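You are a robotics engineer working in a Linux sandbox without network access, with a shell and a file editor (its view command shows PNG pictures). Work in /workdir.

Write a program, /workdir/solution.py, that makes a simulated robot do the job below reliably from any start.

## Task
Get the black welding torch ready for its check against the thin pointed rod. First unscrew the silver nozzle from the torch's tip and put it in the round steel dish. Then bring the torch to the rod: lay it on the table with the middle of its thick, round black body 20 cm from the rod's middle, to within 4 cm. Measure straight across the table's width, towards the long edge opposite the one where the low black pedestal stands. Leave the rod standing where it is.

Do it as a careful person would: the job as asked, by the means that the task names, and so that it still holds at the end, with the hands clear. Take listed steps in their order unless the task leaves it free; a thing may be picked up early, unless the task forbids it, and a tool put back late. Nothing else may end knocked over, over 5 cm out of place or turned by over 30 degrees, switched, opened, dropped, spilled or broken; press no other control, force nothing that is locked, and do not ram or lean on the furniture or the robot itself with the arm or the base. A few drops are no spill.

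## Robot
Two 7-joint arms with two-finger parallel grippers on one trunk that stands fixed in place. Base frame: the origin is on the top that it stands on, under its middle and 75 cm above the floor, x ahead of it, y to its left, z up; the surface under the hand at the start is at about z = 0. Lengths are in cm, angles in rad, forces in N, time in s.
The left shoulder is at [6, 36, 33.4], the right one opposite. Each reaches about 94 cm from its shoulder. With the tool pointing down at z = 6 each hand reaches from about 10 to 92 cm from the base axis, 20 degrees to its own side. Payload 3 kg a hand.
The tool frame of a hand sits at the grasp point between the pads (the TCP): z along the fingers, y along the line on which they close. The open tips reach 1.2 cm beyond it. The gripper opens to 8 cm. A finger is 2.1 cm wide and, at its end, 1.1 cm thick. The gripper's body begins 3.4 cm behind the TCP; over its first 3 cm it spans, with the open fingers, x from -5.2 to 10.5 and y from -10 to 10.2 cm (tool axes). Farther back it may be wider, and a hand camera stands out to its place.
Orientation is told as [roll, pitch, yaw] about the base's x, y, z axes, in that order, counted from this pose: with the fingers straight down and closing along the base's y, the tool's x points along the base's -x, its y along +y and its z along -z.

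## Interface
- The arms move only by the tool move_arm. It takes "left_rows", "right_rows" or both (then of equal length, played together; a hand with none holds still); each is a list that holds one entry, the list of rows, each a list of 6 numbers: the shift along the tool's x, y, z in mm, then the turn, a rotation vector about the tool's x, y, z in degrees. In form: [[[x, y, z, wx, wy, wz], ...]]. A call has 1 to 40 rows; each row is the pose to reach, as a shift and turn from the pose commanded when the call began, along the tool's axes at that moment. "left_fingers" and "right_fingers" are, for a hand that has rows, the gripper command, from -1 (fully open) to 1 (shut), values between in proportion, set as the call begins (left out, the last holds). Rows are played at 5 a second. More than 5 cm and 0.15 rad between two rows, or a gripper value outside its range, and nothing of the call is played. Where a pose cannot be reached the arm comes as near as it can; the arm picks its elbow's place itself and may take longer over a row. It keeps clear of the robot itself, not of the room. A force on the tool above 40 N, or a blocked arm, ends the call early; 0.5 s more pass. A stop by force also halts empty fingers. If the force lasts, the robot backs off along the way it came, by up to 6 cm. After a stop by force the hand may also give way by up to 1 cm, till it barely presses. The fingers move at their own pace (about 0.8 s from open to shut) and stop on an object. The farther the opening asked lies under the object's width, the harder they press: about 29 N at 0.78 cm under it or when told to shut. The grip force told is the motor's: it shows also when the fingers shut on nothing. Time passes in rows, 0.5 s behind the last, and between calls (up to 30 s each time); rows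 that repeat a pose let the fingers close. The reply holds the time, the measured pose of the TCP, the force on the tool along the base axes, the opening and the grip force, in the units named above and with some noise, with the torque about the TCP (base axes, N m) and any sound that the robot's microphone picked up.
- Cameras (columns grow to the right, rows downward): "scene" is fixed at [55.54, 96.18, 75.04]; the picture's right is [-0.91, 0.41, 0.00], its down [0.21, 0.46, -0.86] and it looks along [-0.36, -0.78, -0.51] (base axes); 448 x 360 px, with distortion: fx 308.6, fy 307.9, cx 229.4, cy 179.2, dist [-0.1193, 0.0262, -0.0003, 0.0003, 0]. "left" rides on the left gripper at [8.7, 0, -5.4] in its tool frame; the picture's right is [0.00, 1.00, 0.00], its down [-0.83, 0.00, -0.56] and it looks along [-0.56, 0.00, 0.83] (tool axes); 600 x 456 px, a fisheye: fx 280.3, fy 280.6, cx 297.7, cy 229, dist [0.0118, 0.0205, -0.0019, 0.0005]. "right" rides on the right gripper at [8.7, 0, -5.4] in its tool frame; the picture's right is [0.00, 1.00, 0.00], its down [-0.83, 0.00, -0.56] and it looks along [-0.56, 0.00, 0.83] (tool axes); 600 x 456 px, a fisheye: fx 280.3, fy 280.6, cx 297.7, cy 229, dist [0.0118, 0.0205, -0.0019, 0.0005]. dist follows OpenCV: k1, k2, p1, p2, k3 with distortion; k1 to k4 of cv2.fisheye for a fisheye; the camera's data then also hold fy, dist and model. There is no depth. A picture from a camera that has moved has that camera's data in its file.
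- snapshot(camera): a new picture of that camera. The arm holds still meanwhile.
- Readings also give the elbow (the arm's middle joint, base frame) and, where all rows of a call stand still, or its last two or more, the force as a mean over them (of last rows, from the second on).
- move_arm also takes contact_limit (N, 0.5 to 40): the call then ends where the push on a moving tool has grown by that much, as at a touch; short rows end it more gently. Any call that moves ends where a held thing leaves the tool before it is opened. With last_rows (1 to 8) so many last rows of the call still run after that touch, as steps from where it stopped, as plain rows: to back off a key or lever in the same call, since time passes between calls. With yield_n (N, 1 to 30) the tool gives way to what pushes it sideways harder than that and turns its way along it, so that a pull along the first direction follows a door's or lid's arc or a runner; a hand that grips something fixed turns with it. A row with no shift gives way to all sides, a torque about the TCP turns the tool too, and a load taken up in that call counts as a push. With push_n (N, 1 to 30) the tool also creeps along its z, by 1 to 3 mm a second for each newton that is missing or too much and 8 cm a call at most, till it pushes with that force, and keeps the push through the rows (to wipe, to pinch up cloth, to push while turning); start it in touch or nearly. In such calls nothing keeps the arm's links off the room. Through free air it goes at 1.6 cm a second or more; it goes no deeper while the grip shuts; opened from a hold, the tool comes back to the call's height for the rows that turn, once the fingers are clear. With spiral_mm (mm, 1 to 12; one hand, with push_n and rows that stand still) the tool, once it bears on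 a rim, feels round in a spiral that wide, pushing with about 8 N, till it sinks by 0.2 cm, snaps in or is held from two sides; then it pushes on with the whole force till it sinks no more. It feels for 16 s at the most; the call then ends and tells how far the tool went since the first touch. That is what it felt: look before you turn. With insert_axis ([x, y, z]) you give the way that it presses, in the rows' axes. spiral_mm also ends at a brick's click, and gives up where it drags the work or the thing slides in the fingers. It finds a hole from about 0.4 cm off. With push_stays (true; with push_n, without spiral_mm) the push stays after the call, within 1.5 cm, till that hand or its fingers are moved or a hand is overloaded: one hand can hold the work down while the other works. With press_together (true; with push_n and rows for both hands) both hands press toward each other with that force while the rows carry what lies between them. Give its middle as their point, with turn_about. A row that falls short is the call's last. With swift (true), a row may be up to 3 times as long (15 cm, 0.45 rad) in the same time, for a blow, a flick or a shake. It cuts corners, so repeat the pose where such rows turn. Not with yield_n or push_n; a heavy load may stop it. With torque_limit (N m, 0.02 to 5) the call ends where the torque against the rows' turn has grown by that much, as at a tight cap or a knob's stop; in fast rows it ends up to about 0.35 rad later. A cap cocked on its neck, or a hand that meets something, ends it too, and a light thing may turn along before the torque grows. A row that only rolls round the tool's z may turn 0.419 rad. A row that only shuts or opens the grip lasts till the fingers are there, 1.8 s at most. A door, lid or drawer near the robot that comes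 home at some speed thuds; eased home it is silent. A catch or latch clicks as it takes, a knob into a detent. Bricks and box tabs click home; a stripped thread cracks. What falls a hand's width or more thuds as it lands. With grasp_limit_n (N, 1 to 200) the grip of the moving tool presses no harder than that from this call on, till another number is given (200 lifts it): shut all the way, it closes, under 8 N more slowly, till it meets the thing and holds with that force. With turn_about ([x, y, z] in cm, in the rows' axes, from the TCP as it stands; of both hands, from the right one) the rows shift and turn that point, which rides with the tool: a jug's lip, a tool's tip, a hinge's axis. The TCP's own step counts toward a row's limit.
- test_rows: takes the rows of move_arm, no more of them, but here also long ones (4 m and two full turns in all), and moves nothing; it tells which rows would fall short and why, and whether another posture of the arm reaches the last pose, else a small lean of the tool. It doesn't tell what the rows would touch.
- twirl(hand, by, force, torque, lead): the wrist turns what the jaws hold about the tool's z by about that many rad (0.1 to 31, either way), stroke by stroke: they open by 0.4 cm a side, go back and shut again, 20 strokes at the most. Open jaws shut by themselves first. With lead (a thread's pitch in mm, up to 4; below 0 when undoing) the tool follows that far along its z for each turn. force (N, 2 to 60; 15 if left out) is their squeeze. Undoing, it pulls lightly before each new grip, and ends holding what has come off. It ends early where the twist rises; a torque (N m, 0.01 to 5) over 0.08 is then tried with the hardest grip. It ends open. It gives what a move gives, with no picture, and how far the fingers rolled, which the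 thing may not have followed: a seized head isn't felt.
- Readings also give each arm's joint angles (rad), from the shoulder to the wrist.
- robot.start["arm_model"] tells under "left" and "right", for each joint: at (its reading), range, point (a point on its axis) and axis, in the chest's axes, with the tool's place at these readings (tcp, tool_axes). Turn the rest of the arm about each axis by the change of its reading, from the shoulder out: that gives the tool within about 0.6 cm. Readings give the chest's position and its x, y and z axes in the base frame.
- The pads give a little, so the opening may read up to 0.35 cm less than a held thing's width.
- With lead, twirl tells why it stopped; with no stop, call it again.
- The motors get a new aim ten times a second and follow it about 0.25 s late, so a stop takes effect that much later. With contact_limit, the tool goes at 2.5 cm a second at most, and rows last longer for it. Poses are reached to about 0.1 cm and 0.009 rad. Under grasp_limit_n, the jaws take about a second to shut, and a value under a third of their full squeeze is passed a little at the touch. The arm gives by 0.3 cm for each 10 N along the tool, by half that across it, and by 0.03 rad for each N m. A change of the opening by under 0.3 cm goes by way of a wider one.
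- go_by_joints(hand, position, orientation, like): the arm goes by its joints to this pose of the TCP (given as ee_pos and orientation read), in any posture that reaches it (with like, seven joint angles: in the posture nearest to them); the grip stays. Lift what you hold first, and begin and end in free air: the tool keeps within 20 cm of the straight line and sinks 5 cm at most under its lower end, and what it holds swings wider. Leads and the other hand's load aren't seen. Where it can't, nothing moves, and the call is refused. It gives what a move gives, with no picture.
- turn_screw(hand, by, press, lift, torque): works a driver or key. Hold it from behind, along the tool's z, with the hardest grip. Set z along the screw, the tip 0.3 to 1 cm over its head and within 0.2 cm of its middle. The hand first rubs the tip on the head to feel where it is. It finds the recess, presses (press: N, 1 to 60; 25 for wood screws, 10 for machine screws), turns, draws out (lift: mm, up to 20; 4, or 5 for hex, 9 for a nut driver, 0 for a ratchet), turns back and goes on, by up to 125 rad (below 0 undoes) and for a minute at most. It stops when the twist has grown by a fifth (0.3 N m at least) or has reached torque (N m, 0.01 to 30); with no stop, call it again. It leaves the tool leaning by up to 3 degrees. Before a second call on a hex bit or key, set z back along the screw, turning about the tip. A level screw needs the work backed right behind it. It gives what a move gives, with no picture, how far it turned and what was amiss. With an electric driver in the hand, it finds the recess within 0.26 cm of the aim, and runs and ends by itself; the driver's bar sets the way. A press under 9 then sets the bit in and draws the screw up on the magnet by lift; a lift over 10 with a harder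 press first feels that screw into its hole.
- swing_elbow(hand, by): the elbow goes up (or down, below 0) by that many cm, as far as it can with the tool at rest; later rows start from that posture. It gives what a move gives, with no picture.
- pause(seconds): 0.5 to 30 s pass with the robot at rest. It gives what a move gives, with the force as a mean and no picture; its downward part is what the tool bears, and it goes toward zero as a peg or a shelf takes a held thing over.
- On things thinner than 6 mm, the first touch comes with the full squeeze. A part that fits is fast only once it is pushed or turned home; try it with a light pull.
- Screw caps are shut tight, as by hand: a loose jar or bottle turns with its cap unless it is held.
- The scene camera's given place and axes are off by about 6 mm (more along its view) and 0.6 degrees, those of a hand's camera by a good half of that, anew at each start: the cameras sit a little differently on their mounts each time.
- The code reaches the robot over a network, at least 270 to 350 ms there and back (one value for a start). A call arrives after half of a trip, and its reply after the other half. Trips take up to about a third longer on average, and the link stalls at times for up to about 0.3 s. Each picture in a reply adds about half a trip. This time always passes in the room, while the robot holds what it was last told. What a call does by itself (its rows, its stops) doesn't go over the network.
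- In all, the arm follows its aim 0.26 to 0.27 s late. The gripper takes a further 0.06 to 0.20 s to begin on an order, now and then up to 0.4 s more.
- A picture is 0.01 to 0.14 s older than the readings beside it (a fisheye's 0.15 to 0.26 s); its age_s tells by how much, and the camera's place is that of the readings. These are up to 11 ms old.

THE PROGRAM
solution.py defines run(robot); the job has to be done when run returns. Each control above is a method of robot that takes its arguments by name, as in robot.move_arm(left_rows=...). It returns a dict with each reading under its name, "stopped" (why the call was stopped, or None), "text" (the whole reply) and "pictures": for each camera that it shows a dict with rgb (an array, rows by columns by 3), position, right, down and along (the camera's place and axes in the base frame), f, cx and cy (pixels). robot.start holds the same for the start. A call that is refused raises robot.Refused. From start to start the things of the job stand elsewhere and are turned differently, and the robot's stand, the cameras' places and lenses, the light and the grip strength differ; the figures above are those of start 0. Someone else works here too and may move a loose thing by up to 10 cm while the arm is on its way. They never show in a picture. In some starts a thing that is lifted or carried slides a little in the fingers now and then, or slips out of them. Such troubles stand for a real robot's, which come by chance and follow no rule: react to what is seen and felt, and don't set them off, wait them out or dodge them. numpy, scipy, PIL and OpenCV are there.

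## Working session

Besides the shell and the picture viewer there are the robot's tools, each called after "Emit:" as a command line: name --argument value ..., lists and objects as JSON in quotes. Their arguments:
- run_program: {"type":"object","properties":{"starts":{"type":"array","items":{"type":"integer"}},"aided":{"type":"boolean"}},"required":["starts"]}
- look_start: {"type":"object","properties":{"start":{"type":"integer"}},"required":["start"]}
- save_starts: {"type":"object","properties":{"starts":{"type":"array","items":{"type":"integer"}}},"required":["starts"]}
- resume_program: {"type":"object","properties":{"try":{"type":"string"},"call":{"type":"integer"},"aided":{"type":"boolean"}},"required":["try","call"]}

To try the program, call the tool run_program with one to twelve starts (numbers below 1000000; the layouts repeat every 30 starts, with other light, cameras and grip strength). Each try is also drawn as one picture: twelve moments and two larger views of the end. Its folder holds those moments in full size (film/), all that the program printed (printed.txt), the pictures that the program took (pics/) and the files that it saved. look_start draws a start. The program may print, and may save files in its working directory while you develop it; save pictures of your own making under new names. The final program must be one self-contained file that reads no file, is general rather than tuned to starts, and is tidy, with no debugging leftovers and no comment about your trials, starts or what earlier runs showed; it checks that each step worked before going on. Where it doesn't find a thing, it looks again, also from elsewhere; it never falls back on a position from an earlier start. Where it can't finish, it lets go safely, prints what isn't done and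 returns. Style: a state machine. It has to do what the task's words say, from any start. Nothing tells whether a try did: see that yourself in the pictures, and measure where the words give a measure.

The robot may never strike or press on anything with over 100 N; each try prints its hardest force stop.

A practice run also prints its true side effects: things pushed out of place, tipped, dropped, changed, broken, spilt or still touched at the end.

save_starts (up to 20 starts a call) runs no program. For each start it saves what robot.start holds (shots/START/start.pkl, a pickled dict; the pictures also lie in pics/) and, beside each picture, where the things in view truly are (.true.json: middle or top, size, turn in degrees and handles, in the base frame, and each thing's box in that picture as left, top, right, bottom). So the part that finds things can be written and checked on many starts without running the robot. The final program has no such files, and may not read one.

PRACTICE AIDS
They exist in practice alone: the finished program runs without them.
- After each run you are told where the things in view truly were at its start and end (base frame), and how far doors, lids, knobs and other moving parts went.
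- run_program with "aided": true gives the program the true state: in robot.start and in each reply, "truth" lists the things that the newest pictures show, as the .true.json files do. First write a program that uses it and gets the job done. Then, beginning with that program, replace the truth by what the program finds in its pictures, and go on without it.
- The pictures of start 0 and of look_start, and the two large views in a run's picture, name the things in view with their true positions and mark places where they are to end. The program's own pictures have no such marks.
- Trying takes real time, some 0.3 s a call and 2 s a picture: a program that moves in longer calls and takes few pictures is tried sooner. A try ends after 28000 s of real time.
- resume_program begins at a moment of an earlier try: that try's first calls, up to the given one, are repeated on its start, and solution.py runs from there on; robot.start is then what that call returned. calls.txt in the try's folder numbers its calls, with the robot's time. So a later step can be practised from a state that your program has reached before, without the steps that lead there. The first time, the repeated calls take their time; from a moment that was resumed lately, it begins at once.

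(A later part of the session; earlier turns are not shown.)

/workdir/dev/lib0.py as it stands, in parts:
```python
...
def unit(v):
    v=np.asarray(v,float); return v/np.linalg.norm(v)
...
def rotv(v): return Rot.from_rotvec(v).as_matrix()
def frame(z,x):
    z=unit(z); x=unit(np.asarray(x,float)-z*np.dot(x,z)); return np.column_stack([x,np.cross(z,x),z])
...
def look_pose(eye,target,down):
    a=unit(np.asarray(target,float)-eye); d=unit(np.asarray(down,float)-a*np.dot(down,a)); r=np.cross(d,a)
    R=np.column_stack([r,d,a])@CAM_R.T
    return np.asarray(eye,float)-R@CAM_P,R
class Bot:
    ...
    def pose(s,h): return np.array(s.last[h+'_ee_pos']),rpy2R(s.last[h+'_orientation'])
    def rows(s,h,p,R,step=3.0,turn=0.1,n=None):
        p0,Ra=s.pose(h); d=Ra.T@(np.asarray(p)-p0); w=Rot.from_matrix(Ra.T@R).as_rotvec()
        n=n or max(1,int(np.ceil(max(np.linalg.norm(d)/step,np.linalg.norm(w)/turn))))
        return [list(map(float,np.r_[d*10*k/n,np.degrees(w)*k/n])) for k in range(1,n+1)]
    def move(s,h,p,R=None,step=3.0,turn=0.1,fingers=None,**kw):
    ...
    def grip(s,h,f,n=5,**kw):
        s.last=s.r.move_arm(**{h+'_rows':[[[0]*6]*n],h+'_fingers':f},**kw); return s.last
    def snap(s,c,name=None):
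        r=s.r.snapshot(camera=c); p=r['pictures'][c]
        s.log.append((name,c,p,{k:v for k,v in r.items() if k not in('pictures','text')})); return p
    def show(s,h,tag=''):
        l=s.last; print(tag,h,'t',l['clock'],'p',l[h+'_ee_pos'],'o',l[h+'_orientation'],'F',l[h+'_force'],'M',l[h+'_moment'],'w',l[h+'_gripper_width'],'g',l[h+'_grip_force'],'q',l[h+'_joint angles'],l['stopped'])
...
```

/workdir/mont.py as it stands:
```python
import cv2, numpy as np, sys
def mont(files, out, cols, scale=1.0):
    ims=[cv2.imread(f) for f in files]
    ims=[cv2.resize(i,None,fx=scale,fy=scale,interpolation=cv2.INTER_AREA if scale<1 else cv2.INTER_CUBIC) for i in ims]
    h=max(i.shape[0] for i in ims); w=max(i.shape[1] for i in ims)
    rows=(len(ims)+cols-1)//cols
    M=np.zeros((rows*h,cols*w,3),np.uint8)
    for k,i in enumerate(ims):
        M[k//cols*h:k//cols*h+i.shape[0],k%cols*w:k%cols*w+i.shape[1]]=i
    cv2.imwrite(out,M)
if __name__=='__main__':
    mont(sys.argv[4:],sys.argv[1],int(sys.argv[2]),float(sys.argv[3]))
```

View /workdir/v/a.png

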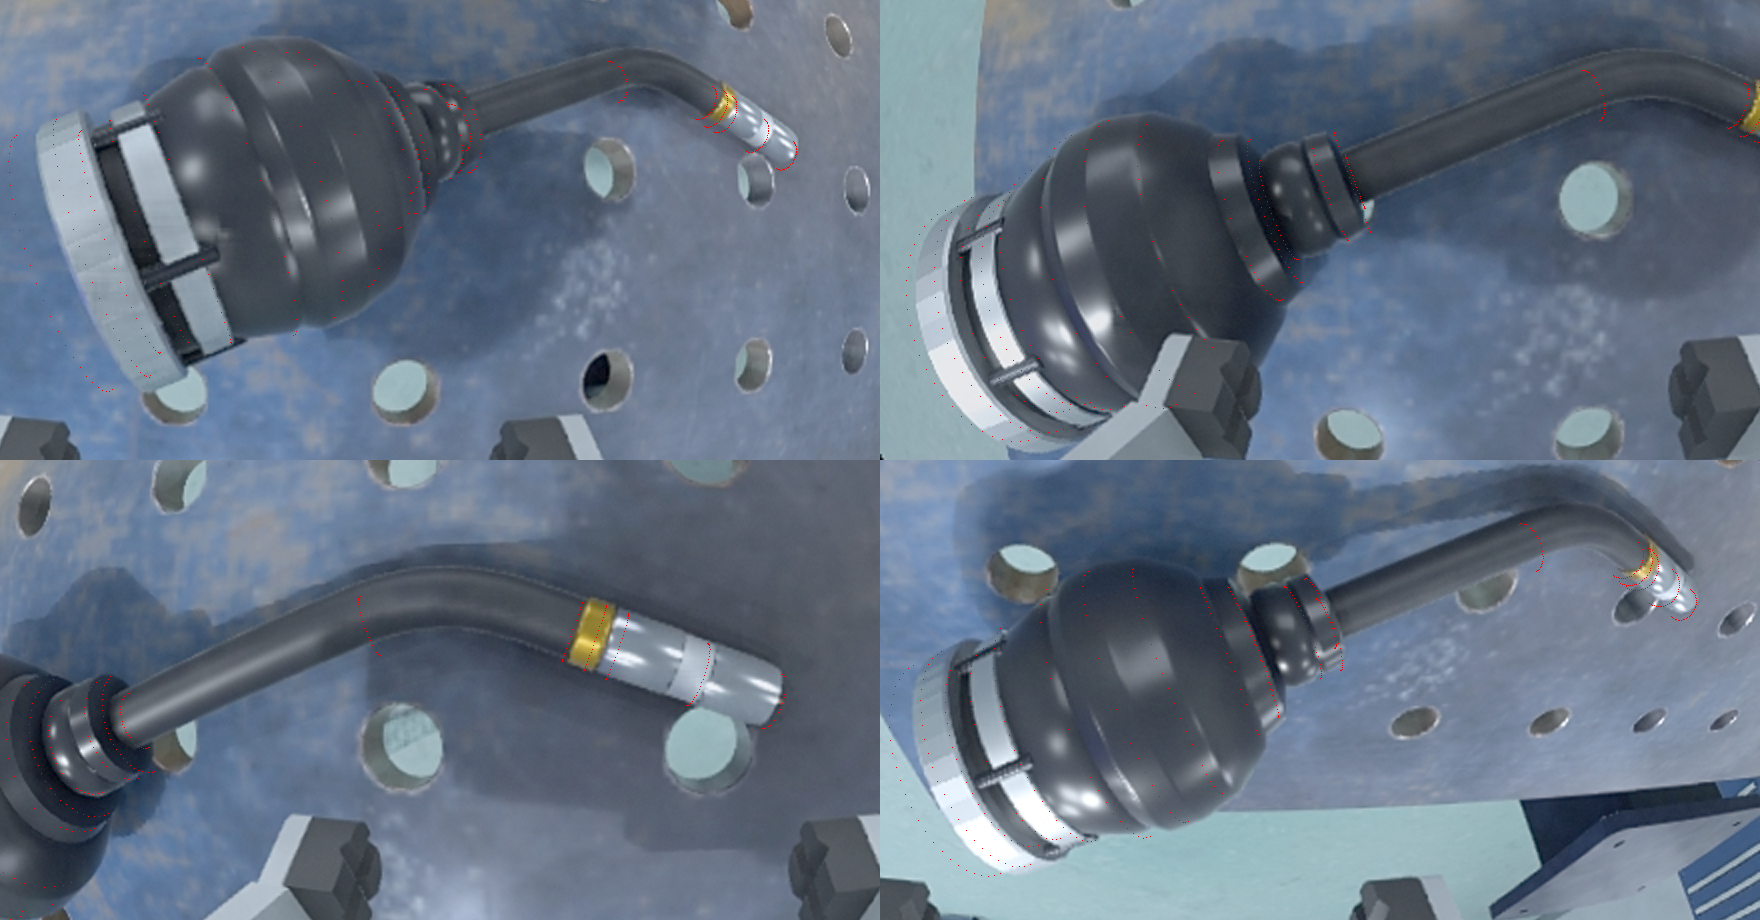

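```bash
cd /workdir; cat > dev/e2.py <<'E'
def tr(b):
    for t in b.last.get('truth',[]):
        if t['name'] in('welding torch','gas nozzle'): print('   ',t['name'],t['centre'],t['yaw'],t['tilt'],t['foot_top_z'])
def run(robot):
    b=Bot(robot); h='right'
    B=np.array([44.93,-13.08,1.37]); ax=unit([0.342,-0.922,0.183])
    G=B+ax*13.3
    R=frame(unit(np.array([0,0,-1.])+ax*ax[2]),-ax)
    R=R@rotv([0,np.radians(-15),0])
    print(R)
    p,Rl=look_pose(np.array([50,-3,14.]),[50,-26,7],[0,0,-1]); 
    b.move(h,G-R[:,2]*10,R); b.show(h)
    b.move(h,G,R,step=1,contact_limit=5); b.show(h)
    b.grip(h,1,8); b.show(h,'shut'); b.snap(h); b.snap('scene')
    for k in range(5):
        b.move(h,G+[0,0,1.5*(k+1)],R,step=0.5); b.last=robot.pause(seconds=0.6); b.show(h,'lift'); b.snap('scene'); b.last=robot.snapshot(camera=h); tr(b)
    b.last=robot.pause(seconds=10); b.show(h,'wait');b.last=robot.snapshot(camera='scene'); tr(b)
E
cat dev/lib0.py dev/e2.py > solution.py
```

```text
(no output)
```

Emit:
run_program --starts '[1]' --aided true

```text
start 1: the program crashed; ended at 18 s after 9 calls; force stops 0; side effects: torch is still touched; picture: runs/005_start1/film.png
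truly, at the start (base frame, cm): welding torch middle [51.9, -21.4, 3.9], turned -19.0 degrees; gas nozzle middle [47.4, -5.9, 1.1], turned -19.0 degrees; steel parts dish middle [48.1, 40.1, 2.1], turned -72.0 degrees; welding table top top [30.0, 15.0, 0.0], turned -90.0 degrees; contact tip middle [50.6, 40.9, 1.7], turned 33.0 degrees; contact tip middle [49.0, 40.4, 1.7], turned 28.0 degrees; contact tip middle [47.3, 39.8, 1.7], turned 23.0 degrees; contact tip middle [45.7, 39.3, 1.7], turned 18.0 degrees
truly, at the end (base frame, cm): welding torch middle [51.1, -22.0, 5.6], turned -16.0 degrees; gas nozzle middle [45.4, -6.6, 5.2], turned -16.0 degrees; steel parts dish middle [48.1, 40.1, 2.1], turned -72.0 degrees; thin pointed rod middle [34.0, 7.8, 6.9], turned -78.0 degrees; contact tip middle [50.6, 40.9, 1.7], turned 33.0 degrees; contact tip middle [49.0, 40.4, 1.7], turned 28.0 degrees; contact tip middle [47.3, 39.8, 1.7], turned 23.0 degrees; contact tip middle [45.7, 39.3, 1.7], turned 18.0 degrees
[[-0.31  0.94  0.15]
 [ 0.85  0.35 -0.4 ]
 [-0.43  0.   -0.9 ]]
 right t 4.5 p [47.94, -21.25, 12.85] o [0.0, -0.448, -1.218] F [0.7, 0.2, 0.0] M [0.01, 0.0, -0.04] w 7.99 g 0.1 q [-1.225, -0.728, 1.82, 2.538, 0.501, 0.588, 1.398] None
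 right t 9.4 p [49.54, -25.38, 3.79] o [0.001, -0.443, -1.216] F [0.1, -0.9, 0.7] M [0.05, -0.02, 0.0] w 7.99 g 0.1 q [-1.63, -0.799, 2.206, 2.494, 0.653, 0.333, 1.276] None
shut right t 12.3 p [49.55, -25.29, 3.82] o [0.009, -0.441, -1.214] F [2.1, 2.3, 2.6] M [0.01, -0.08, 0.02] w 5.36 g 27.6 q [-1.63, -0.796, 2.21, 2.496, 0.656, 0.325, 1.274] None
lift right t 16.8 p [49.51, -25.46, 4.9] o [-0.014, -0.435, -1.215] F [0.2, -0.1, -12.4] M [0.51, 0.23, 0.0] w 4.62 g 27.7 q [-1.599, -0.78, 2.159, 2.499, 0.632, 0.377, 1.274] None
    welding torch [51.1, -22.0, 5.6] -16.0 84 [-2.8, 13.9]
    gas nozzle [45.4, -6.6, 5.2] -16.0 84 [3.8, 6.6]
Traceback (most recent call last):
  File "solution.py", line 73, in run
    b.move(h,G+[0,0,1.5*(k+1)],R,step=0.5); b.last=robot.pause(seconds=0.6); b.show(h,'lift'); b.snap('scene'); b.last=robot.snapshot(camera=h); tr(b)
    ~~~~~~^^^^^^^^^^^^^^^^^^^^^^^^^^^^^^^^
  File "solution.py", line 27, in move
    rows=s.rows(h,p,R,step,turn); more=len(rows)>40
  File "solution.py", line 21, in rows
    p0,Ra=s.pose(h); d=Ra.T@(np.asarray(p)-p0); w=Rot.from_matrix(Ra.T@R).as_rotvec()
          ~~~~~~^^^
  File "solution.py", line 19, in pose
    def pose(s,h): return np.array(s.last[h+'_ee_pos']),rpy2R(s.last[h+'_orientation'])
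                                   ~~~~~~^^^^^^^^^^^^^
KeyError: 'right_ee_pos'
```

```bash
cd /workdir; ls runs/005_start1/pics runs/005_start1/film; python3 - <<'E'
import cv2,glob,numpy as np
f=sorted(glob.glob('runs/005_start1/pics/*_right.png'))[1:]; g=sorted(glob.glob('runs/005_start1/pics/*_scene.png'))[1:]
a=[cv2.imread(x) for x in f]+[cv2.resize(cv2.imread(g[-1])[130:282,70:270],(600,456),interpolation=cv2.INTER_CUBIC)]
cv2.imwrite('v/a.png',np.hstack(a))
E
```

```text
runs/005_start1/film:
00_0s.png
01_0s.png
02_10s.png
03_10s.png
04_10s.png
05_13s.png
06_13s.png
07_17s.png
08_17s.png
09_17s.png
10_18s.png
11_18s.png

runs/005_start1/pics:
000_left.json
000_left.png
000_right.json
000_right.png
000_scene.json
000_scene.png
005_right.json
005_right.png
006_scene.json
006_scene.png
009_scene.json
009_scene.png
010_right.json
010_right.png
```

View /workdir/v/a.png

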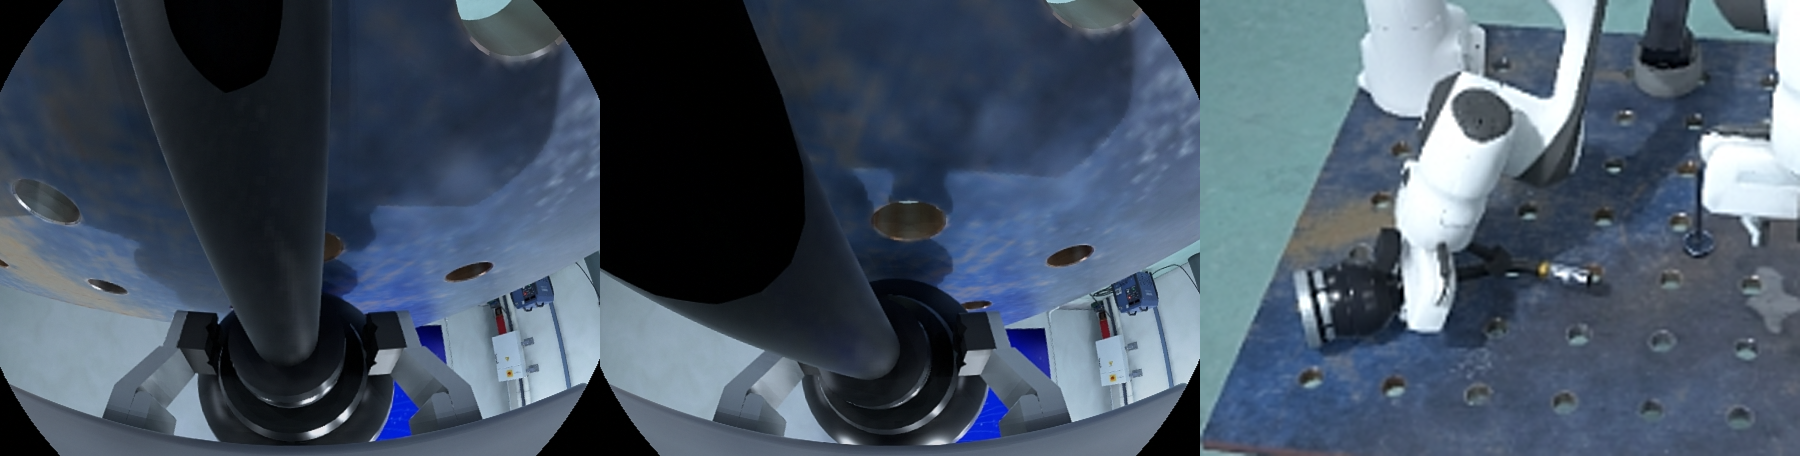

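```bash
cd /workdir; cat > dev/tru.py <<'E'
from scipy.optimize import least_squares
BEND=np.radians(40)
def true_torch(r):
    T={t['name']:t for t in r.get('truth',[])}
    if 'welding torch' not in T or 'gas nozzle' not in T: return None
    t=T['welding torch']; C=np.array(t['centre']); N=np.array(T['gas nozzle']['centre']); best=None
    def f(w):
        R=rotv(w); return np.r_[R@[9.59,0,-13.28]-(C-N), 10*(np.arccos(R[2,2])-np.radians(t['tilt'])), 10*np.hypot(R[0,0],R[1,0])*((np.arctan2(R[1,0],R[0,0])-np.radians(t['yaw'])+np.pi)%(2*np.pi)-np.pi)]
    for w in Rot.random(8,random_state=1).as_rotvec():
        s=least_squares(f,w)
        if best is None or s.cost<best.cost: best=s
    R=rotv(best.x); ax=R@[np.sin(BEND),0,-np.cos(BEND)]
    return dict(N=N,R=R,B=N-R[:,2]*7.6,ax=ax,cost=best.cost)
def tr(b,cam='scene',h='right'):
    t=true_torch(b.r.snapshot(camera=cam))
    if t is None: print('   no truth'); return
    p,R=b.pose(h); G=t['B']+t['ax']*np.dot(p-t['B'],t['ax'])
    print('   alpha %.0f rel %.0f s %.1f off'%(np.degrees(np.arccos(-t['ax'][2])),np.degrees(np.arccos(t['ax']@R[:,2])),np.dot(p-t['B'],t['ax'])),R.T@(G-p),'ax in tool',R.T@t['ax'],'body',t['B']+20*t['ax'],'noz',t['N'],t['R'][:,2],'c%.2f'%t['cost'])
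    return t
E
cat > dev/e3.py <<'E'
def run(robot):
    b=Bot(robot); h='right'
    B=np.array([44.93,-13.08,1.37]); ax=unit([0.342,-0.922,0.183])
    R=frame(unit(np.array([0,0,-1.])+ax*ax[2]),-ax)
    b.move(h,B+ax*10-R[:,2]*10,R); b.show(h)
    b.move(h,B+ax*10,R,step=1,contact_limit=5)
    for s in (12,11.3,10.6,9.9):
        G=B+ax*s
        b.move(h,G,R,step=1,contact_limit=5); b.grip(h,1,8); b.show(h,'shut %.1f'%s)
        if s>10: b.grip(h,0,5)
    tr(b)
    side=unit(np.cross([0,0,1],ax)); up=np.cross(ax,side); print(side,up)
    piv=B+ax*26.5-up*4.4; piv[2]=0
    G0=G.copy()
    for a in (10,25,45,65,85,100):
        Q=rotv(side*np.radians(a))
        G=piv+Q@(G0-piv)+[0,0,0.0]
        b.move(h,G,Q@R,step=1,turn=0.05); b.last=robot.pause(seconds=0.6); b.show(h,'arc %d'%a); tr(b)
    b.move(h,G+[0,0,5],Q@R,step=1,turn=0.05); b.last=robot.pause(seconds=1); b.show(h,'hang'); tr(b)
    for a in (90,80,70,60,50):
        Q=rotv(side*np.radians(a))
        b.move(h,G+[0,0,5],Q@R,step=1,turn=0.05); b.last=robot.pause(seconds=1); b.show(h,'tilt %d'%a); tr(b)
    b.last=robot.pause(seconds=10); b.show(h,'wait'); tr(b)
E
cat dev/lib0.py dev/tru.py dev/e3.py > solution.py
```

```text
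(no output)
```

Emit:
run_program --starts '[1]' --aided true

```text
start 1: the program ran to its end; ended at 95 s after 52 calls; force stops 0; side effects: torch is still touched; picture: runs/006_start1/film.png
truly, at the start (base frame, cm): welding torch middle [51.9, -21.4, 3.9], turned -19.0 degrees; gas nozzle middle [47.4, -5.9, 1.1], turned -19.0 degrees; steel parts dish middle [48.1, 40.1, 2.1], turned -72.0 degrees; welding table top top [30.0, 15.0, 0.0], turned -90.0 degrees; contact tip middle [50.6, 40.9, 1.7], turned 33.0 degrees; contact tip middle [49.0, 40.4, 1.7], turned 28.0 degrees; contact tip middle [47.3, 39.8, 1.7], turned 23.0 degrees; contact tip middle [45.7, 39.3, 1.7], turned 18.0 degrees
truly, at the end (base frame, cm): welding torch middle [59.9, -43.4, 20.6], turned -8.0 degrees; gas nozzle middle [58.9, -36.0, 35.2], turned -8.0 degrees; steel parts dish middle [48.1, 40.1, 2.1], turned -72.0 degrees; contact tip middle [50.6, 40.9, 1.7], turned 33.0 degrees; contact tip middle [49.0, 40.4, 1.7], turned 28.0 degrees; contact tip middle [47.3, 39.8, 1.7], turned 23.0 degrees; contact tip middle [45.7, 39.3, 1.7], turned 18.0 degrees
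8 -0.19  0.22] ax in tool [-0.95 -0.03  0.3 ] body [ 54.74 -41.15   6.67] noz [ 62.9 -46.8  31. ] [ 0.73 -0.06  0.68] c0.00
hang right t 61.6 p [56.43, -43.99, 21.3] o [0.295, 1.564, -0.918] F [0.1, -0.3, -13.4] M [-0.29, -0.09, 0.01] w 1.85 g 27.3 q [-0.667, 0.775, 0.209, 1.614, 0.794, 2.047, 0.628] None
   alpha 15 rel 75 s 9.8 off [ 0.06 -0.19  0.21] ax in tool [-0.96 -0.03  0.26] body [ 54.96 -41.51  11.5 ] noz [ 62.8 -46.4  36.1] [ 0.72 -0.04  0.7 ] c0.00
tilt 90 right t 65.7 p [56.41, -44.0, 21.33] o [-0.015, 1.393, -1.229] F [0.4, 0.1, -12.6] M [-0.09, 0.01, -0.04] w 1.81 g 28.2 q [-0.632, 0.675, 0.183, 1.679, 0.735, 1.929, 0.609] None
   alpha 5 rel 75 s 9.8 off [ 0.08 -0.19  0.26] ax in tool [-0.96 -0.03  0.26] body [ 55.5  -43.11  11.22] noz [ 61.9 -43.9  36.7] [0.68 0.08 0.73] c0.00
tilt 80 right t 70.0 p [56.42, -43.99, 21.38] o [0.002, 1.206, -1.215] F [-0.1, -0.5, -12.1] M [0.06, 0.09, 0.01] w 1.81 g 28.0 q [-0.592, 0.567, 0.162, 1.759, 0.677, 1.787, 0.595] None
   alpha 6 rel 75 s 9.8 off [ 0.05 -0.16  0.16] ax in tool [-0.97 -0.03  0.26] body [ 56.27 -44.97  11.21] noz [ 60.9 -41.2  36.8] [0.62 0.22 0.75] c0.00
tilt 70 right t 74.1 p [56.37, -43.95, 21.29] o [0.004, 1.039, -1.213] F [0.5, 0.8, -13.2] M [0.2, 0.1, 0.01] w 1.82 g 28.3 q [-0.55, 0.473, 0.147, 1.841, 0.621, 1.648, 0.595] None
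   alpha 14 rel 74 s 9.8 off [ 0.08 -0.2   0.24] ax in tool [-0.96 -0.03  0.28] body [ 56.68 -46.21  11.32] noz [ 60.  -39.1  36.4] [0.59 0.31 0.75] c0.00
tilt 60 right t 78.5 p [56.38, -43.96, 21.32] o [-0.005, 0.861, -1.22] F [-0.7, -0.7, -13.0] M [0.22, 0.15, -0.01] w 1.81 g 27.9 q [-0.503, 0.379, 0.134, 1.927, 0.559, 1.496, 0.618] None
   alpha 18 rel 67 s 9.8 off [ 0.12 -0.17  0.26] ax in tool [-0.92 -0.03  0.39] body [ 56.84 -46.81  11.48] noz [ 59.8 -38.1  36.1] [0.57 0.36 0.73] c0.00
tilt 50 right t 82.7 p [56.46, -44.05, 21.31] o [0.005, 0.691, -1.209] F [0.6, -0.5, -14.1] M [0.32, 0.22, 0.03] w 1.81 g 28.2 q [-0.459, 0.295, 0.129, 2.009, 0.494, 1.344, 0.644] None
   alpha 27 rel 67 s 9.7 off [ 0.13 -0.18  0.3 ] ax in tool [-0.92 -0.03  0.4 ] body [ 57.54 -48.33  12.03] noz [ 58.9 -36.   35.2] [0.53 0.47 0.71] c0.00
wait right t 94.3 p [56.45, -44.05, 21.3] o [0.005, 0.691, -1.209] F [0.0, -0.5, -12.0] M [0.37, 0.16, -0.03] w 1.81 g 27.7 q [-0.461, 0.295, 0.129, 2.009, 0.494, 1.344, 0.644] None
   alpha 27 rel 67 s 9.7 off [ 0.13 -0.17  0.29] ax in tool [-0.92 -0.03  0.4 ] body [ 57.54 -48.33  12.03] noz [ 58.9 -36.   35.2] [0.53 0.47 0.71] c0.00
```

```bash
cd /workdir; cat runs/006_start1/printed.txt | cut -c1-230 | head -24
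```

```text
 right t 3.4 p [47.67, -20.49, 13.03] o [-0.004, -0.187, -1.213] F [0.7, 0.3, -0.3] M [0.01, 0.0, -0.01] w 7.99 g 0.1 q [0.003, 0.101, 0.367, 2.56, -0.445, 0.538, 1.972] None
shut 12.0 right t 13.0 p [49.05, -24.03, 3.57] o [-0.002, -0.183, -1.211] F [0.1, 0.6, 0.0] M [-0.23, 0.01, 0.0] w 3.56 g 28.0 q [0.394, 0.379, -0.133, 2.519, -0.525, 0.269, 1.991] None
shut 11.3 right t 18.8 p [48.82, -23.59, 3.43] o [0.002, -0.179, -1.218] F [0.8, 2.0, -0.1] M [0.01, -0.02, 0.02] w 3.51 g 27.9 q [0.435, 0.382, -0.159, 2.524, -0.494, 0.257, 1.984] None
shut 10.6 right t 25.3 p [48.59, -22.76, 3.28] o [0.003, -0.182, -1.208] F [1.5, 3.1, -0.3] M [-0.03, 0.0, 0.25] w 1.84 g 28.0 q [0.482, 0.389, -0.182, 2.522, -0.466, 0.25, 1.976] None
shut 9.9 right t 31.7 p [48.4, -22.24, 3.26] o [0.002, -0.19, -1.206] F [3.5, 0.4, 0.1] M [-0.05, -0.02, 0.33] w 1.85 g 27.9 q [0.553, 0.393, -0.229, 2.525, -0.433, 0.25, 1.969] None
   alpha 101 rel 90 s 10.0 off [ 0.   -0.17  0.1 ] ax in tool [-1.   -0.02 -0.  ] body [ 51.54 -31.55   5.06] noz [47.5 -5.9  1. ] [ 0.34  0.94 -0.03] c0.00
[ 0.94  0.35 -0.  ] [-0.06  0.17  0.98]
arc 10 right t 35.5 p [48.51, -23.0, 5.83] o [0.002, 0.0, -1.225] F [1.0, -1.4, -8.4] M [0.23, 0.11, 0.05] w 1.85 g 28.0 q [0.236, 0.298, 0.051, 2.566, -0.054, 0.276, 1.562] None
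   alpha 85 rel 85 s 10.0 off [ 0.01 -0.19  0.11] ax in tool [-1.   -0.03  0.08] body [ 51.45 -32.57   4.89] noz [48.  -6.7  8. ] [0.36 0.91 0.19] c0.00
arc 25 right t 39.7 p [49.31, -24.94, 10.09] o [0.0, 0.251, -1.22] F [0.5, -1.9, -8.0] M [0.18, 0.03, -0.01] w 1.85 g 28.4 q [-0.079, 0.195, 0.286, 2.532, 0.417, 0.496, 1.049] None
   alpha 68 rel 82 s 9.9 off [ 0.03 -0.22  0.18] ax in tool [-0.99 -0.04  0.13] body [ 51.94 -33.87   6.15] noz [49.3 -9.9 16.6] [0.4  0.83 0.39] c0.00
arc 45 right t 44.2 p [50.98, -28.95, 14.72] o [-0.002, 0.597, -1.217] F [-0.7, -2.1, -8.5] M [0.13, 0.15, -0.05] w 1.84 g 27.8 q [-0.267, 0.182, 0.255, 2.381, 0.648, 0.934, 0.719] None
   alpha 42 rel 76 s 9.9 off [ 0.06 -0.19  0.22] ax in tool [-0.97 -0.04  0.24] body [ 52.74 -35.33   7.02] noz [ 52.4 -17.8  26.6] [0.47 0.63 0.62] c0.00
arc 65 right t 48.7 p [52.62, -34.22, 16.7] o [-0.004, 0.953, -1.218] F [-0.2, 0.6, -12.7] M [0.19, 0.14, 0.01] w 1.84 g 27.7 q [-0.421, 0.346, 0.188, 2.155, 0.707, 1.351, 0.571] None
   alpha 15 rel 70 s 9.8 off [ 0.12 -0.17  0.3 ] ax in tool [-0.94 -0.03  0.35] body [ 52.96 -36.58   6.75] noz [ 56.2 -29.   31.7] [0.58 0.33 0.74] c0.00
arc 85 right t 53.1 p [54.92, -39.82, 17.36] o [0.0, 1.295, -1.217] F [-0.9, -0.4, -12.6] M [-0.12, 0.0, -0.02] w 1.84 g 28.1 q [-0.552, 0.611, 0.164, 1.848, 0.737, 1.738, 0.539] None
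   alpha 6 rel 69 s 9.8 off [ 0.09 -0.21  0.22] ax in tool [-0.93 -0.04  0.36] body [ 53.98 -38.94   7.23] noz [ 60.4 -39.7  32.7] [0.68 0.09 0.73] c0.00
arc 100 right t 57.2 p [56.34, -43.95, 16.35] o [0.016, 1.56, -1.201] F [-0.3, -0.3, -13.2] M [-0.31, -0.06, 0.02] w 1.85 g 28.1 q [-0.654, 0.866, 0.199, 1.585, 0.764, 1.998, 0.581] None
   alpha 17 rel 73 s 9.8 off [ 0.08 -0.19  0.22] ax in tool [-0.95 -0.03  0.3 ] body [ 54.74 -41.15   6.67] noz [ 62.9 -46.8  31. ] [ 0.73 -0.06  0.68] c0.00
hang right t 61.6 p [56.43, -43.99, 21.3] o [0.295, 1.564, -0.918] F [0.1, -0.3, -13.4] M [-0.29, -0.09, 0.01] w 1.85 g 27.3 q [-0.667, 0.775, 0.209, 1.614, 0.794, 2.047, 0.628] None
   alpha 15 rel 75 s 9.8 off [ 0.06 -0.19  0.21] ax in tool [-0.96 -0.03  0.26] body [ 54.96 -41.51  11.5 ] noz [ 62.8 -46.4  36.1] [ 0.72 -0.04  0.7 ] c0.00
tilt 90 right t 65.7 p [56.41, -44.0, 21.33] o [-0.015, 1.393, -1.229] F [0.4, 0.1, -12.6] M [-0.09, 0.01, -0.04] w 1.81 g 28.2 q [-0.632, 0.675, 0.183, 1.679, 0.735, 1.929, 0.609] None
   alpha 5 rel 75 s 9.8 off [ 0.08 -0.19  0.26] ax in tool [-0.96 -0.03  0.26] body [ 55.5  -43.11  11.22] noz [ 61.9 -43.9  36.7] [0.68 0.08 0.73] c0.00
tilt 80 right t 70.0 p [56.42, -43.99, 21.38] o [0.002, 1.206, -1.215] F [-0.1, -0.5, -12.1] M [0.06, 0.09, 0.01] w 1.81 g 28.0 q [-0.592, 0.567, 0.162, 1.759, 0.677, 1.787, 0.595] None
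```

```bash
cd /workdir; cat > dev/e4.py <<'E'
def run(robot):
    b=Bot(robot); h='right'
    B=np.array([44.93,-13.08,1.37]); ax=unit([0.342,-0.922,0.183])
    side=unit(np.cross([0,0,1],ax)); up=np.cross(ax,side); hx=unit([ax[0],ax[1],0])
    def RR(beta):
        be=np.radians(beta); return frame(hx*np.sin(be)-np.array([0,0,1.])*np.cos(be),hx)
    R=RR(25); G=B+ax*12.6
    print(robot.test_rows(right_rows=[b.rows(h,G,R,n=3)])['text'])
    b.move(h,G-R[:,2]*10,R,fingers=-0.6); b.show(h)
    b.move(h,G,R,step=1,contact_limit=5); b.grip(h,1,8); b.show(h,'shut'); tr(b); b.snap(h)
    # raise neck: body rolls on table
    def nut(alpha):
        a=np.radians(alpha); hgt=max(7.4*np.cos(a)+4.9,13.9*np.cos(a)+4.4*np.sin(a)); return hgt
    C0=B+ax*20
    for al in (85,70,60):
        a=np.radians(al); P=C0+hx*4.9*np.radians(101-al)-hx*7.4*np.sin(a); P[2]=nut(al)
        b.move(h,P,RR(al-76),step=1,turn=0.05); b.last=robot.pause(seconds=0.6); b.show(h,'arc %d'%al); t=tr(b)
    n=t['R'][:,2]; g='left'
    Rl=frame(-n,[0,0,1]); Gn=t['N']+n*0.3
    print(robot.test_rows(left_rows=[b.rows(g,Gn,Rl,n=3)])['text'])
    b.move(g,Gn+n*10,Rl); b.show(g); b.snap(g)
    b.move(g,Gn+n*4,Rl); b.snap(g)
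    b.move(g,Gn,Rl,step=1,contact_limit=5); b.show(g); b.snap(g); tr(b)
    for k in range(3):
        r=robot.twirl(hand=g,by=-6.3,lead=-1.5,torque=1.0); b.last=r; print([l for l in r['text'].split('\n') if not l.startswith(('left_','right_','chest'))]); b.show(g,'twirl'); b.show(h); 
        T={x['name']:x for x in robot.snapshot(camera=g)['truth']}; print(T['welding torch'],T['gas nozzle'])
        if b.last['left_gripper_width']<2.1: break
E
cat dev/lib0.py dev/tru.py dev/e4.py > solution.py
```

```text
(no output)
```

Emit:
run_program --starts '[1]' --aided true

```text
start 1: the program ran to its end; ended at 137 s after 29 calls; force stops 0; side effects: torch is still touched; picture: runs/007_start1/film.png
truly, at the start (base frame, cm): welding torch middle [51.9, -21.4, 3.9], turned -19.0 degrees; gas nozzle middle [47.4, -5.9, 1.1], turned -19.0 degrees; steel parts dish middle [48.1, 40.1, 2.1], turned -72.0 degrees; welding table top top [30.0, 15.0, 0.0], turned -90.0 degrees; contact tip middle [50.6, 40.9, 1.7], turned 33.0 degrees; contact tip middle [49.0, 40.4, 1.7], turned 28.0 degrees; contact tip middle [47.3, 39.8, 1.7], turned 23.0 degrees; contact tip middle [45.7, 39.3, 1.7], turned 18.0 degrees
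truly, at the end (base frame, cm): welding torch middle [53.1, -26.2, 12.8], turned -17.0 degrees; gas nozzle middle [49.6, -13.5, 22.5], turned -17.0 degrees; steel parts dish middle [48.1, 40.1, 2.1], turned -72.0 degrees; welding table top top [30.0, 15.0, 0.0], turned -90.0 degrees; thin pointed rod middle [34.0, 7.8, 6.9], turned -78.0 degrees
, 1.112] F [-0.3, -0.1, 0.0] M [0.01, 0.0, -0.04] w 8.03 g 0.1 q [0.243, 0.361, 0.269, 1.909, 1.051, 1.15, 1.007] None
 left t 35.2 p [49.63, -13.07, 22.02] o [0.005, 1.009, 1.115] F [0.3, 0.9, -1.2] M [-0.03, 0.0, -0.01] w 8.03 g 0.0 q [0.351, 0.475, 0.335, 1.894, 1.126, 0.965, 0.983] None
   alpha 56 rel 72 s 12.6 off [-0.    0.29  0.03] ax in tool [ 0.95 -0.02  0.3 ] body [ 52.76 -34.54   6.68] noz [ 49.5 -13.3  21.8] [0.38 0.76 0.53] c0.00
['clock: 70.9', 'fingers rolled: -6.301', 'strokes: 3']
twirl left t 70.9 p [49.67, -12.95, 22.2] o [0.03, 1.002, 1.138] F [0.3, -0.2, 0.2] M [-0.03, 0.02, -0.03] w 3.13 g 0.0 q [0.314, 0.478, 0.375, 1.892, 1.094, 0.958, 1.012] None
 right t 70.9 p [50.68, -28.7, 10.93] o [0.005, -0.279, 1.923] F [2.1, -2.0, -10.5] M [0.08, 0.02, 0.08] w 3.62 g 27.9 q [-0.672, 0.255, 0.75, 2.505, 0.182, 0.543, -2.014] None
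{'name': 'welding torch', 'centre': [53.3, -26.2, 12.6], 'size': [21.4, 9.8, 32.8], 'yaw': -17.0, 'tilt': 58, 'foot_top_z': [-2.7, 28.0]} {'name': 'gas nozzle', 'centre': [49.5, -13.3, 22.1], 'size': [2.0, 2.0, 5.2], 'yaw': -17.0, 'tilt': 58, 'foot_top_z': [19.7, 24.5]}
['clock: 103.6', 'fingers rolled: -6.301', 'strokes: 3']
twirl left t 103.6 p [49.74, -12.98, 22.48] o [0.064, 0.993, 1.175] F [0.8, 0.0, -0.1] M [0.01, 0.0, -0.02] w 3.13 g 0.1 q [0.288, 0.48, 0.407, 1.888, 1.068, 0.949, 1.051] None
 right t 103.6 p [50.6, -28.76, 11.09] o [0.005, -0.281, 1.929] F [1.1, -1.2, -8.6] M [0.09, -0.07, 0.05] w 3.62 g 28.1 q [-0.679, 0.248, 0.756, 2.505, 0.19, 0.548, -2.026] None
{'name': 'welding torch', 'centre': [53.2, -26.3, 12.7], 'size': [21.4, 9.8, 32.8], 'yaw': -17.0, 'tilt': 58, 'foot_top_z': [-2.8, 28.3]} {'name': 'gas nozzle', 'centre': [49.5, -13.5, 22.4], 'size': [2.0, 2.0, 5.2], 'yaw': -17.0, 'tilt': 58, 'foot_top_z': [20.0, 24.8]}
['clock: 136.5', 'fingers rolled: -6.301', 'strokes: 3']
twirl left t 136.5 p [49.73, -13.17, 22.95] o [0.097, 0.991, 1.211] F [-0.7, -0.6, -0.5] M [0.0, -0.01, -0.02] w 3.13 g 0.1 q [0.264, 0.48, 0.436, 1.883, 1.047, 0.946, 1.089] None
 right t 136.5 p [50.48, -28.75, 11.18] o [0.014, -0.282, 1.927] F [-0.2, -1.7, -10.2] M [0.05, 0.02, 0.0] w 3.62 g 27.9 q [-0.677, 0.244, 0.756, 2.505, 0.188, 0.559, -2.021] None
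{'name': 'welding torch', 'centre': [53.1, -26.2, 12.8], 'size': [21.4, 9.8, 32.8], 'yaw': -17.0, 'tilt': 58, 'foot_top_z': [-2.8, 28.4]} {'name': 'gas nozzle', 'centre': [49.6, -13.5, 22.5], 'size': [2.0, 2.0, 5.2], 'yaw': -17.0, 'tilt': 58, 'foot_top_z': [20.1, 25.0]}
```

```bash
cd /workdir; cat runs/007_start1/printed.txt | cut -c1-260 | head -22
```

```text
every row is in reach
 right t 5.1 p [47.76, -20.65, 12.72] o [-0.002, 0.438, 1.925] F [0.7, 0.3, 0.2] M [0.01, 0.0, -0.02] w 6.42 g 0.1 q [0.244, 0.134, 0.201, 2.506, -0.771, 0.696, -0.834] None
shut right t 13.0 p [49.19, -24.7, 3.68] o [0.007, 0.435, 1.929] F [0.0, 2.7, 0.5] M [-0.05, 0.03, 0.01] w 3.62 g 28.2 q [0.223, 0.393, 0.08, 2.44, -1.052, 0.541, -0.653] None
   alpha 101 rel 76 s 12.7 off [0.   0.27 0.02] ax in tool [ 0.97 -0.02  0.24] body [ 51.61 -31.48   5.06] noz [46.6 -6.   1. ] [ 0.3   0.95 -0.03] c0.00
arc 85 right t 17.6 p [49.59, -25.91, 5.34] o [0.002, 0.155, 1.929] F [-0.9, 3.2, -6.3] M [0.0, 0.08, 0.01] w 3.62 g 27.9 q [-0.037, 0.333, 0.215, 2.515, -0.705, 0.349, -1.091] None
   alpha 86 rel 77 s 12.7 off [-0.01  0.33  0.07] ax in tool [ 0.97 -0.02  0.22] body [ 52.02 -32.83   4.74] noz [46.9 -7.2  7.5] [0.3  0.94 0.17] c0.00
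arc 70 right t 21.8 p [50.3, -27.57, 9.18] o [-0.005, -0.107, 1.929] F [1.0, -1.5, -8.7] M [0.04, 0.02, 0.08] w 3.66 g 27.9 q [-0.471, 0.258, 0.597, 2.548, -0.101, 0.4, -1.723] None
   alpha 67 rel 73 s 12.7 off [ 0.01  0.26 -0.  ] ax in tool [ 0.96 -0.02  0.3 ] body [ 52.58 -33.92   6.28] noz [ 48.3 -10.5  17.4] [0.34 0.84 0.42] c0.00
arc 60 right t 25.5 p [50.78, -28.74, 10.79] o [-0.001, -0.276, 1.922] F [1.5, -1.0, -9.1] M [0.0, -0.02, 0.05] w 3.66 g 27.8 q [-0.672, 0.26, 0.749, 2.506, 0.18, 0.527, -2.014] None
   alpha 56 rel 72 s 12.6 off [-0.    0.29  0.02] ax in tool [ 0.95 -0.02  0.31] body [ 52.76 -34.54   6.68] noz [ 49.5 -13.3  21.8] [0.38 0.76 0.53] c0.00
every row is in reach
 left t 30.3 p [53.37, -5.43, 27.2] o [0.004, 1.009, 1.112] F [-0.3, -0.1, 0.0] M [0.01, 0.0, -0.04] w 8.03 g 0.1 q [0.243, 0.361, 0.269, 1.909, 1.051, 1.15, 1.007] None
 left t 35.2 p [49.63, -13.07, 22.02] o [0.005, 1.009, 1.115] F [0.3, 0.9, -1.2] M [-0.03, 0.0, -0.01] w 8.03 g 0.0 q [0.351, 0.475, 0.335, 1.894, 1.126, 0.965, 0.983] None
   alpha 56 rel 72 s 12.6 off [-0.    0.29  0.03] ax in tool [ 0.95 -0.02  0.3 ] body [ 52.76 -34.54   6.68] noz [ 49.5 -13.3  21.8] [0.38 0.76 0.53] c0.00
['clock: 70.9', 'fingers rolled: -6.301', 'strokes: 3']
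twirl left t 70.9 p [49.67, -12.95, 22.2] o [0.03, 1.002, 1.138] F [0.3, -0.2, 0.2] M [-0.03, 0.02, -0.03] w 3.13 g 0.0 q [0.314, 0.478, 0.375, 1.892, 1.094, 0.958, 1.012] None
 right t 70.9 p [50.68, -28.7, 10.93] o [0.005, -0.279, 1.923] F [2.1, -2.0, -10.5] M [0.08, 0.02, 0.08] w 3.62 g 27.9 q [-0.672, 0.255, 0.75, 2.505, 0.182, 0.543, -2.014] None
{'name': 'welding torch', 'centre': [53.3, -26.2, 12.6], 'size': [21.4, 9.8, 32.8], 'yaw': -17.0, 'tilt': 58, 'foot_top_z': [-2.7, 28.0]} {'name': 'gas nozzle', 'centre': [49.5, -13.3, 22.1], 'size': [2.0, 2.0, 5.2], 'yaw': -17.0, 'tilt': 58, 'foot_top_z': [19
['clock: 103.6', 'fingers rolled: -6.301', 'strokes: 3']
twirl left t 103.6 p [49.74, -12.98, 22.48] o [0.064, 0.993, 1.175] F [0.8, 0.0, -0.1] M [0.01, 0.0, -0.02] w 3.13 g 0.1 q [0.288, 0.48, 0.407, 1.888, 1.068, 0.949, 1.051] None
 right t 103.6 p [50.6, -28.76, 11.09] o [0.005, -0.281, 1.929] F [1.1, -1.2, -8.6] M [0.09, -0.07, 0.05] w 3.62 g 28.1 q [-0.679, 0.248, 0.756, 2.505, 0.19, 0.548, -2.026] None
{'name': 'welding torch', 'centre': [53.2, -26.3, 12.7], 'size': [21.4, 9.8, 32.8], 'yaw': -17.0, 'tilt': 58, 'foot_top_z': [-2.8, 28.3]} {'name': 'gas nozzle', 'centre': [49.5, -13.5, 22.4], 'size': [2.0, 2.0, 5.2], 'yaw': -17.0, 'tilt': 58, 'foot_top_z': [20
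```

```bash
cd /workdir; tail -9 runs/007_start1/calls.txt | cut -c1-100; python3 mont.py v/a.png 3 1 $(ls runs/007_start1/pics/*_right.png | tail -1) $(ls runs/007_start1/pics/*_left.png | tail -6 | sed -n '1,3p;6p') $(ls runs/007_start1/pics/*_scene.png | tail -1)
```

```text
21 35.2 s move_arm
22 35.6 s snapshot
23 36.1 s snapshot
24 70.9 s twirl
25 71.3 s snapshot
26 103.6 s twirl
27 104.0 s snapshot
28 136.5 s twirl
29 136.9 s snapshot
```

View /workdir/v/a.png

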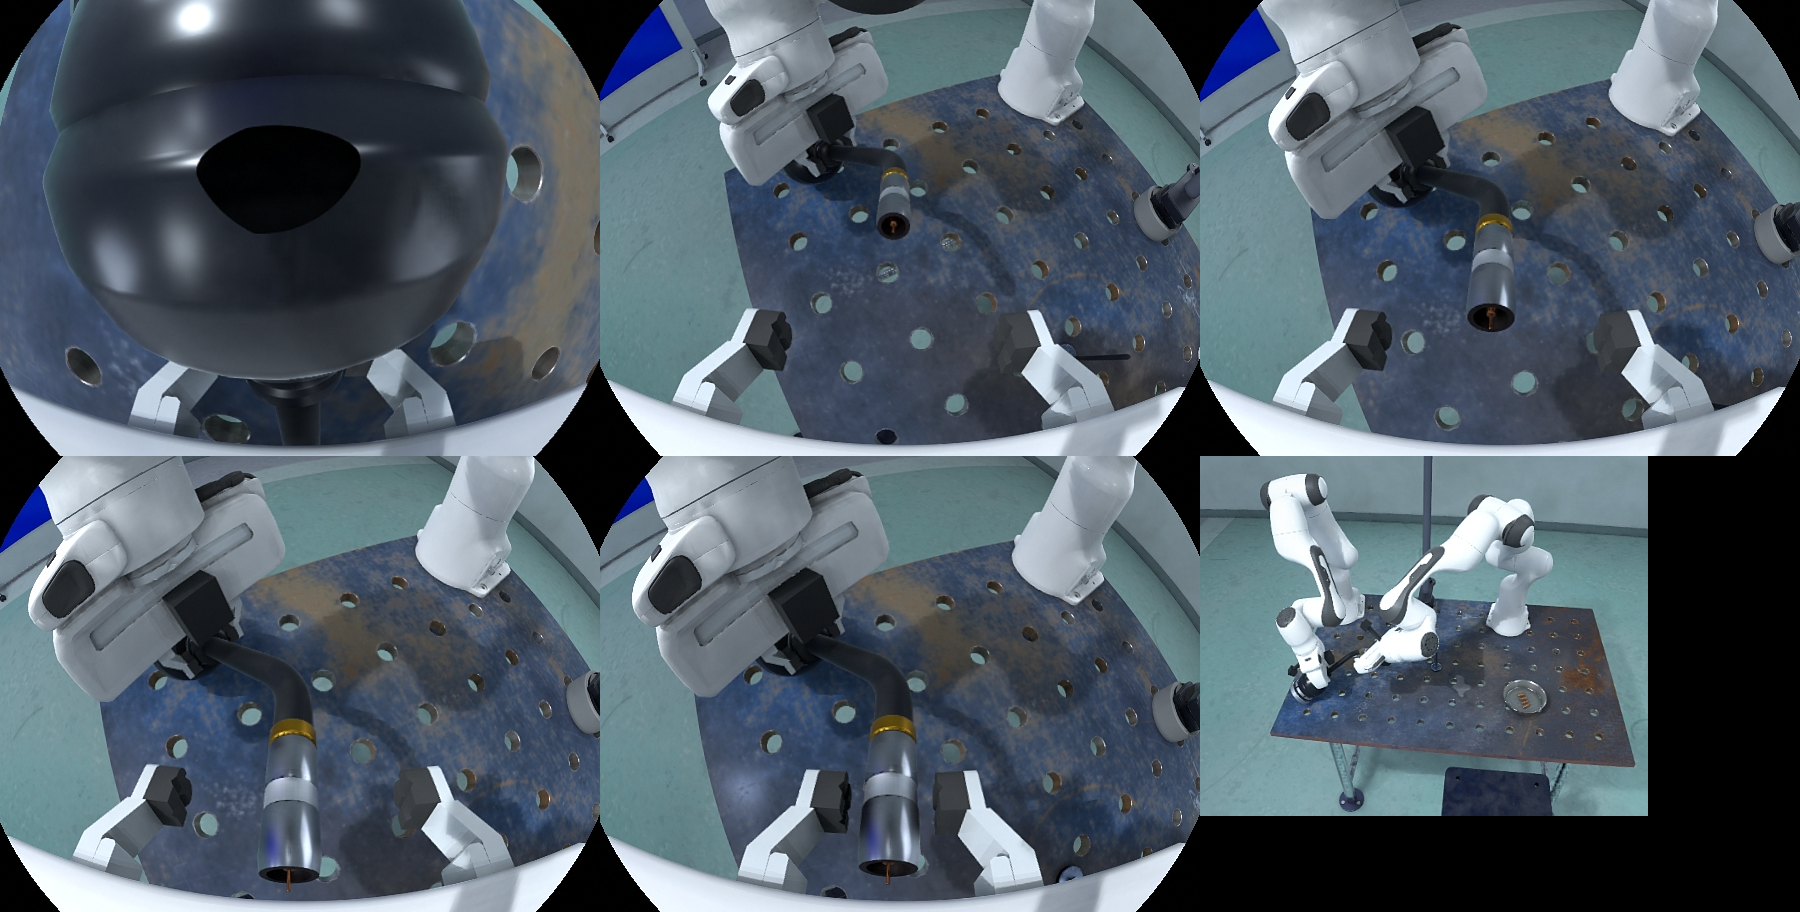

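```bash
cd /workdir; cat > dev/e5.py <<'E'
def run(robot):
    b=Bot(robot); g='left'; h='right'
    b.last=robot.pause(seconds=0.5)
    def info():
        T={x['name']:x for x in robot.snapshot(camera=g)['truth']}; t,n=T['welding torch'],T['gas nozzle']
        print('    ',t['centre'],t['yaw'],t['tilt'],n['centre'],n['yaw'],n['tilt'],'d %.2f'%np.linalg.norm(np.array(t['centre'])-n['centre']))
    b.grip(g,1,8); p,R=b.pose(g); b.show(g); info()
    for a in (3,6,10,20,40,70,100):
        b.move(g,p,R@rotv([0,0,-np.radians(a)]),turn=0.05); l=b.last
        print(a,'Mz %.2f'%(np.array(l['left_moment'])@R[:,2]),l['left_force'],l['left_gripper_width'],l['left_grip_force'],l['right_force'],l['right_moment']); info()
    b.grip(g,-0.3,5); b.move(g,p,R)
    for k in range(4):
        r=robot.twirl(hand=g,by=-5.5,lead=-1.5,torque=1.0,force=60); b.last=r; print([l for l in r['text'].split('\n') if not l.startswith(('left_','right_','chest'))],r['stopped']); b.show(g,'twirl'); info()
        if b.last['left_gripper_width']<2.1: break
E
cat dev/lib0.py dev/tru.py dev/e5.py > solution.py
```

```text
(no output)
```

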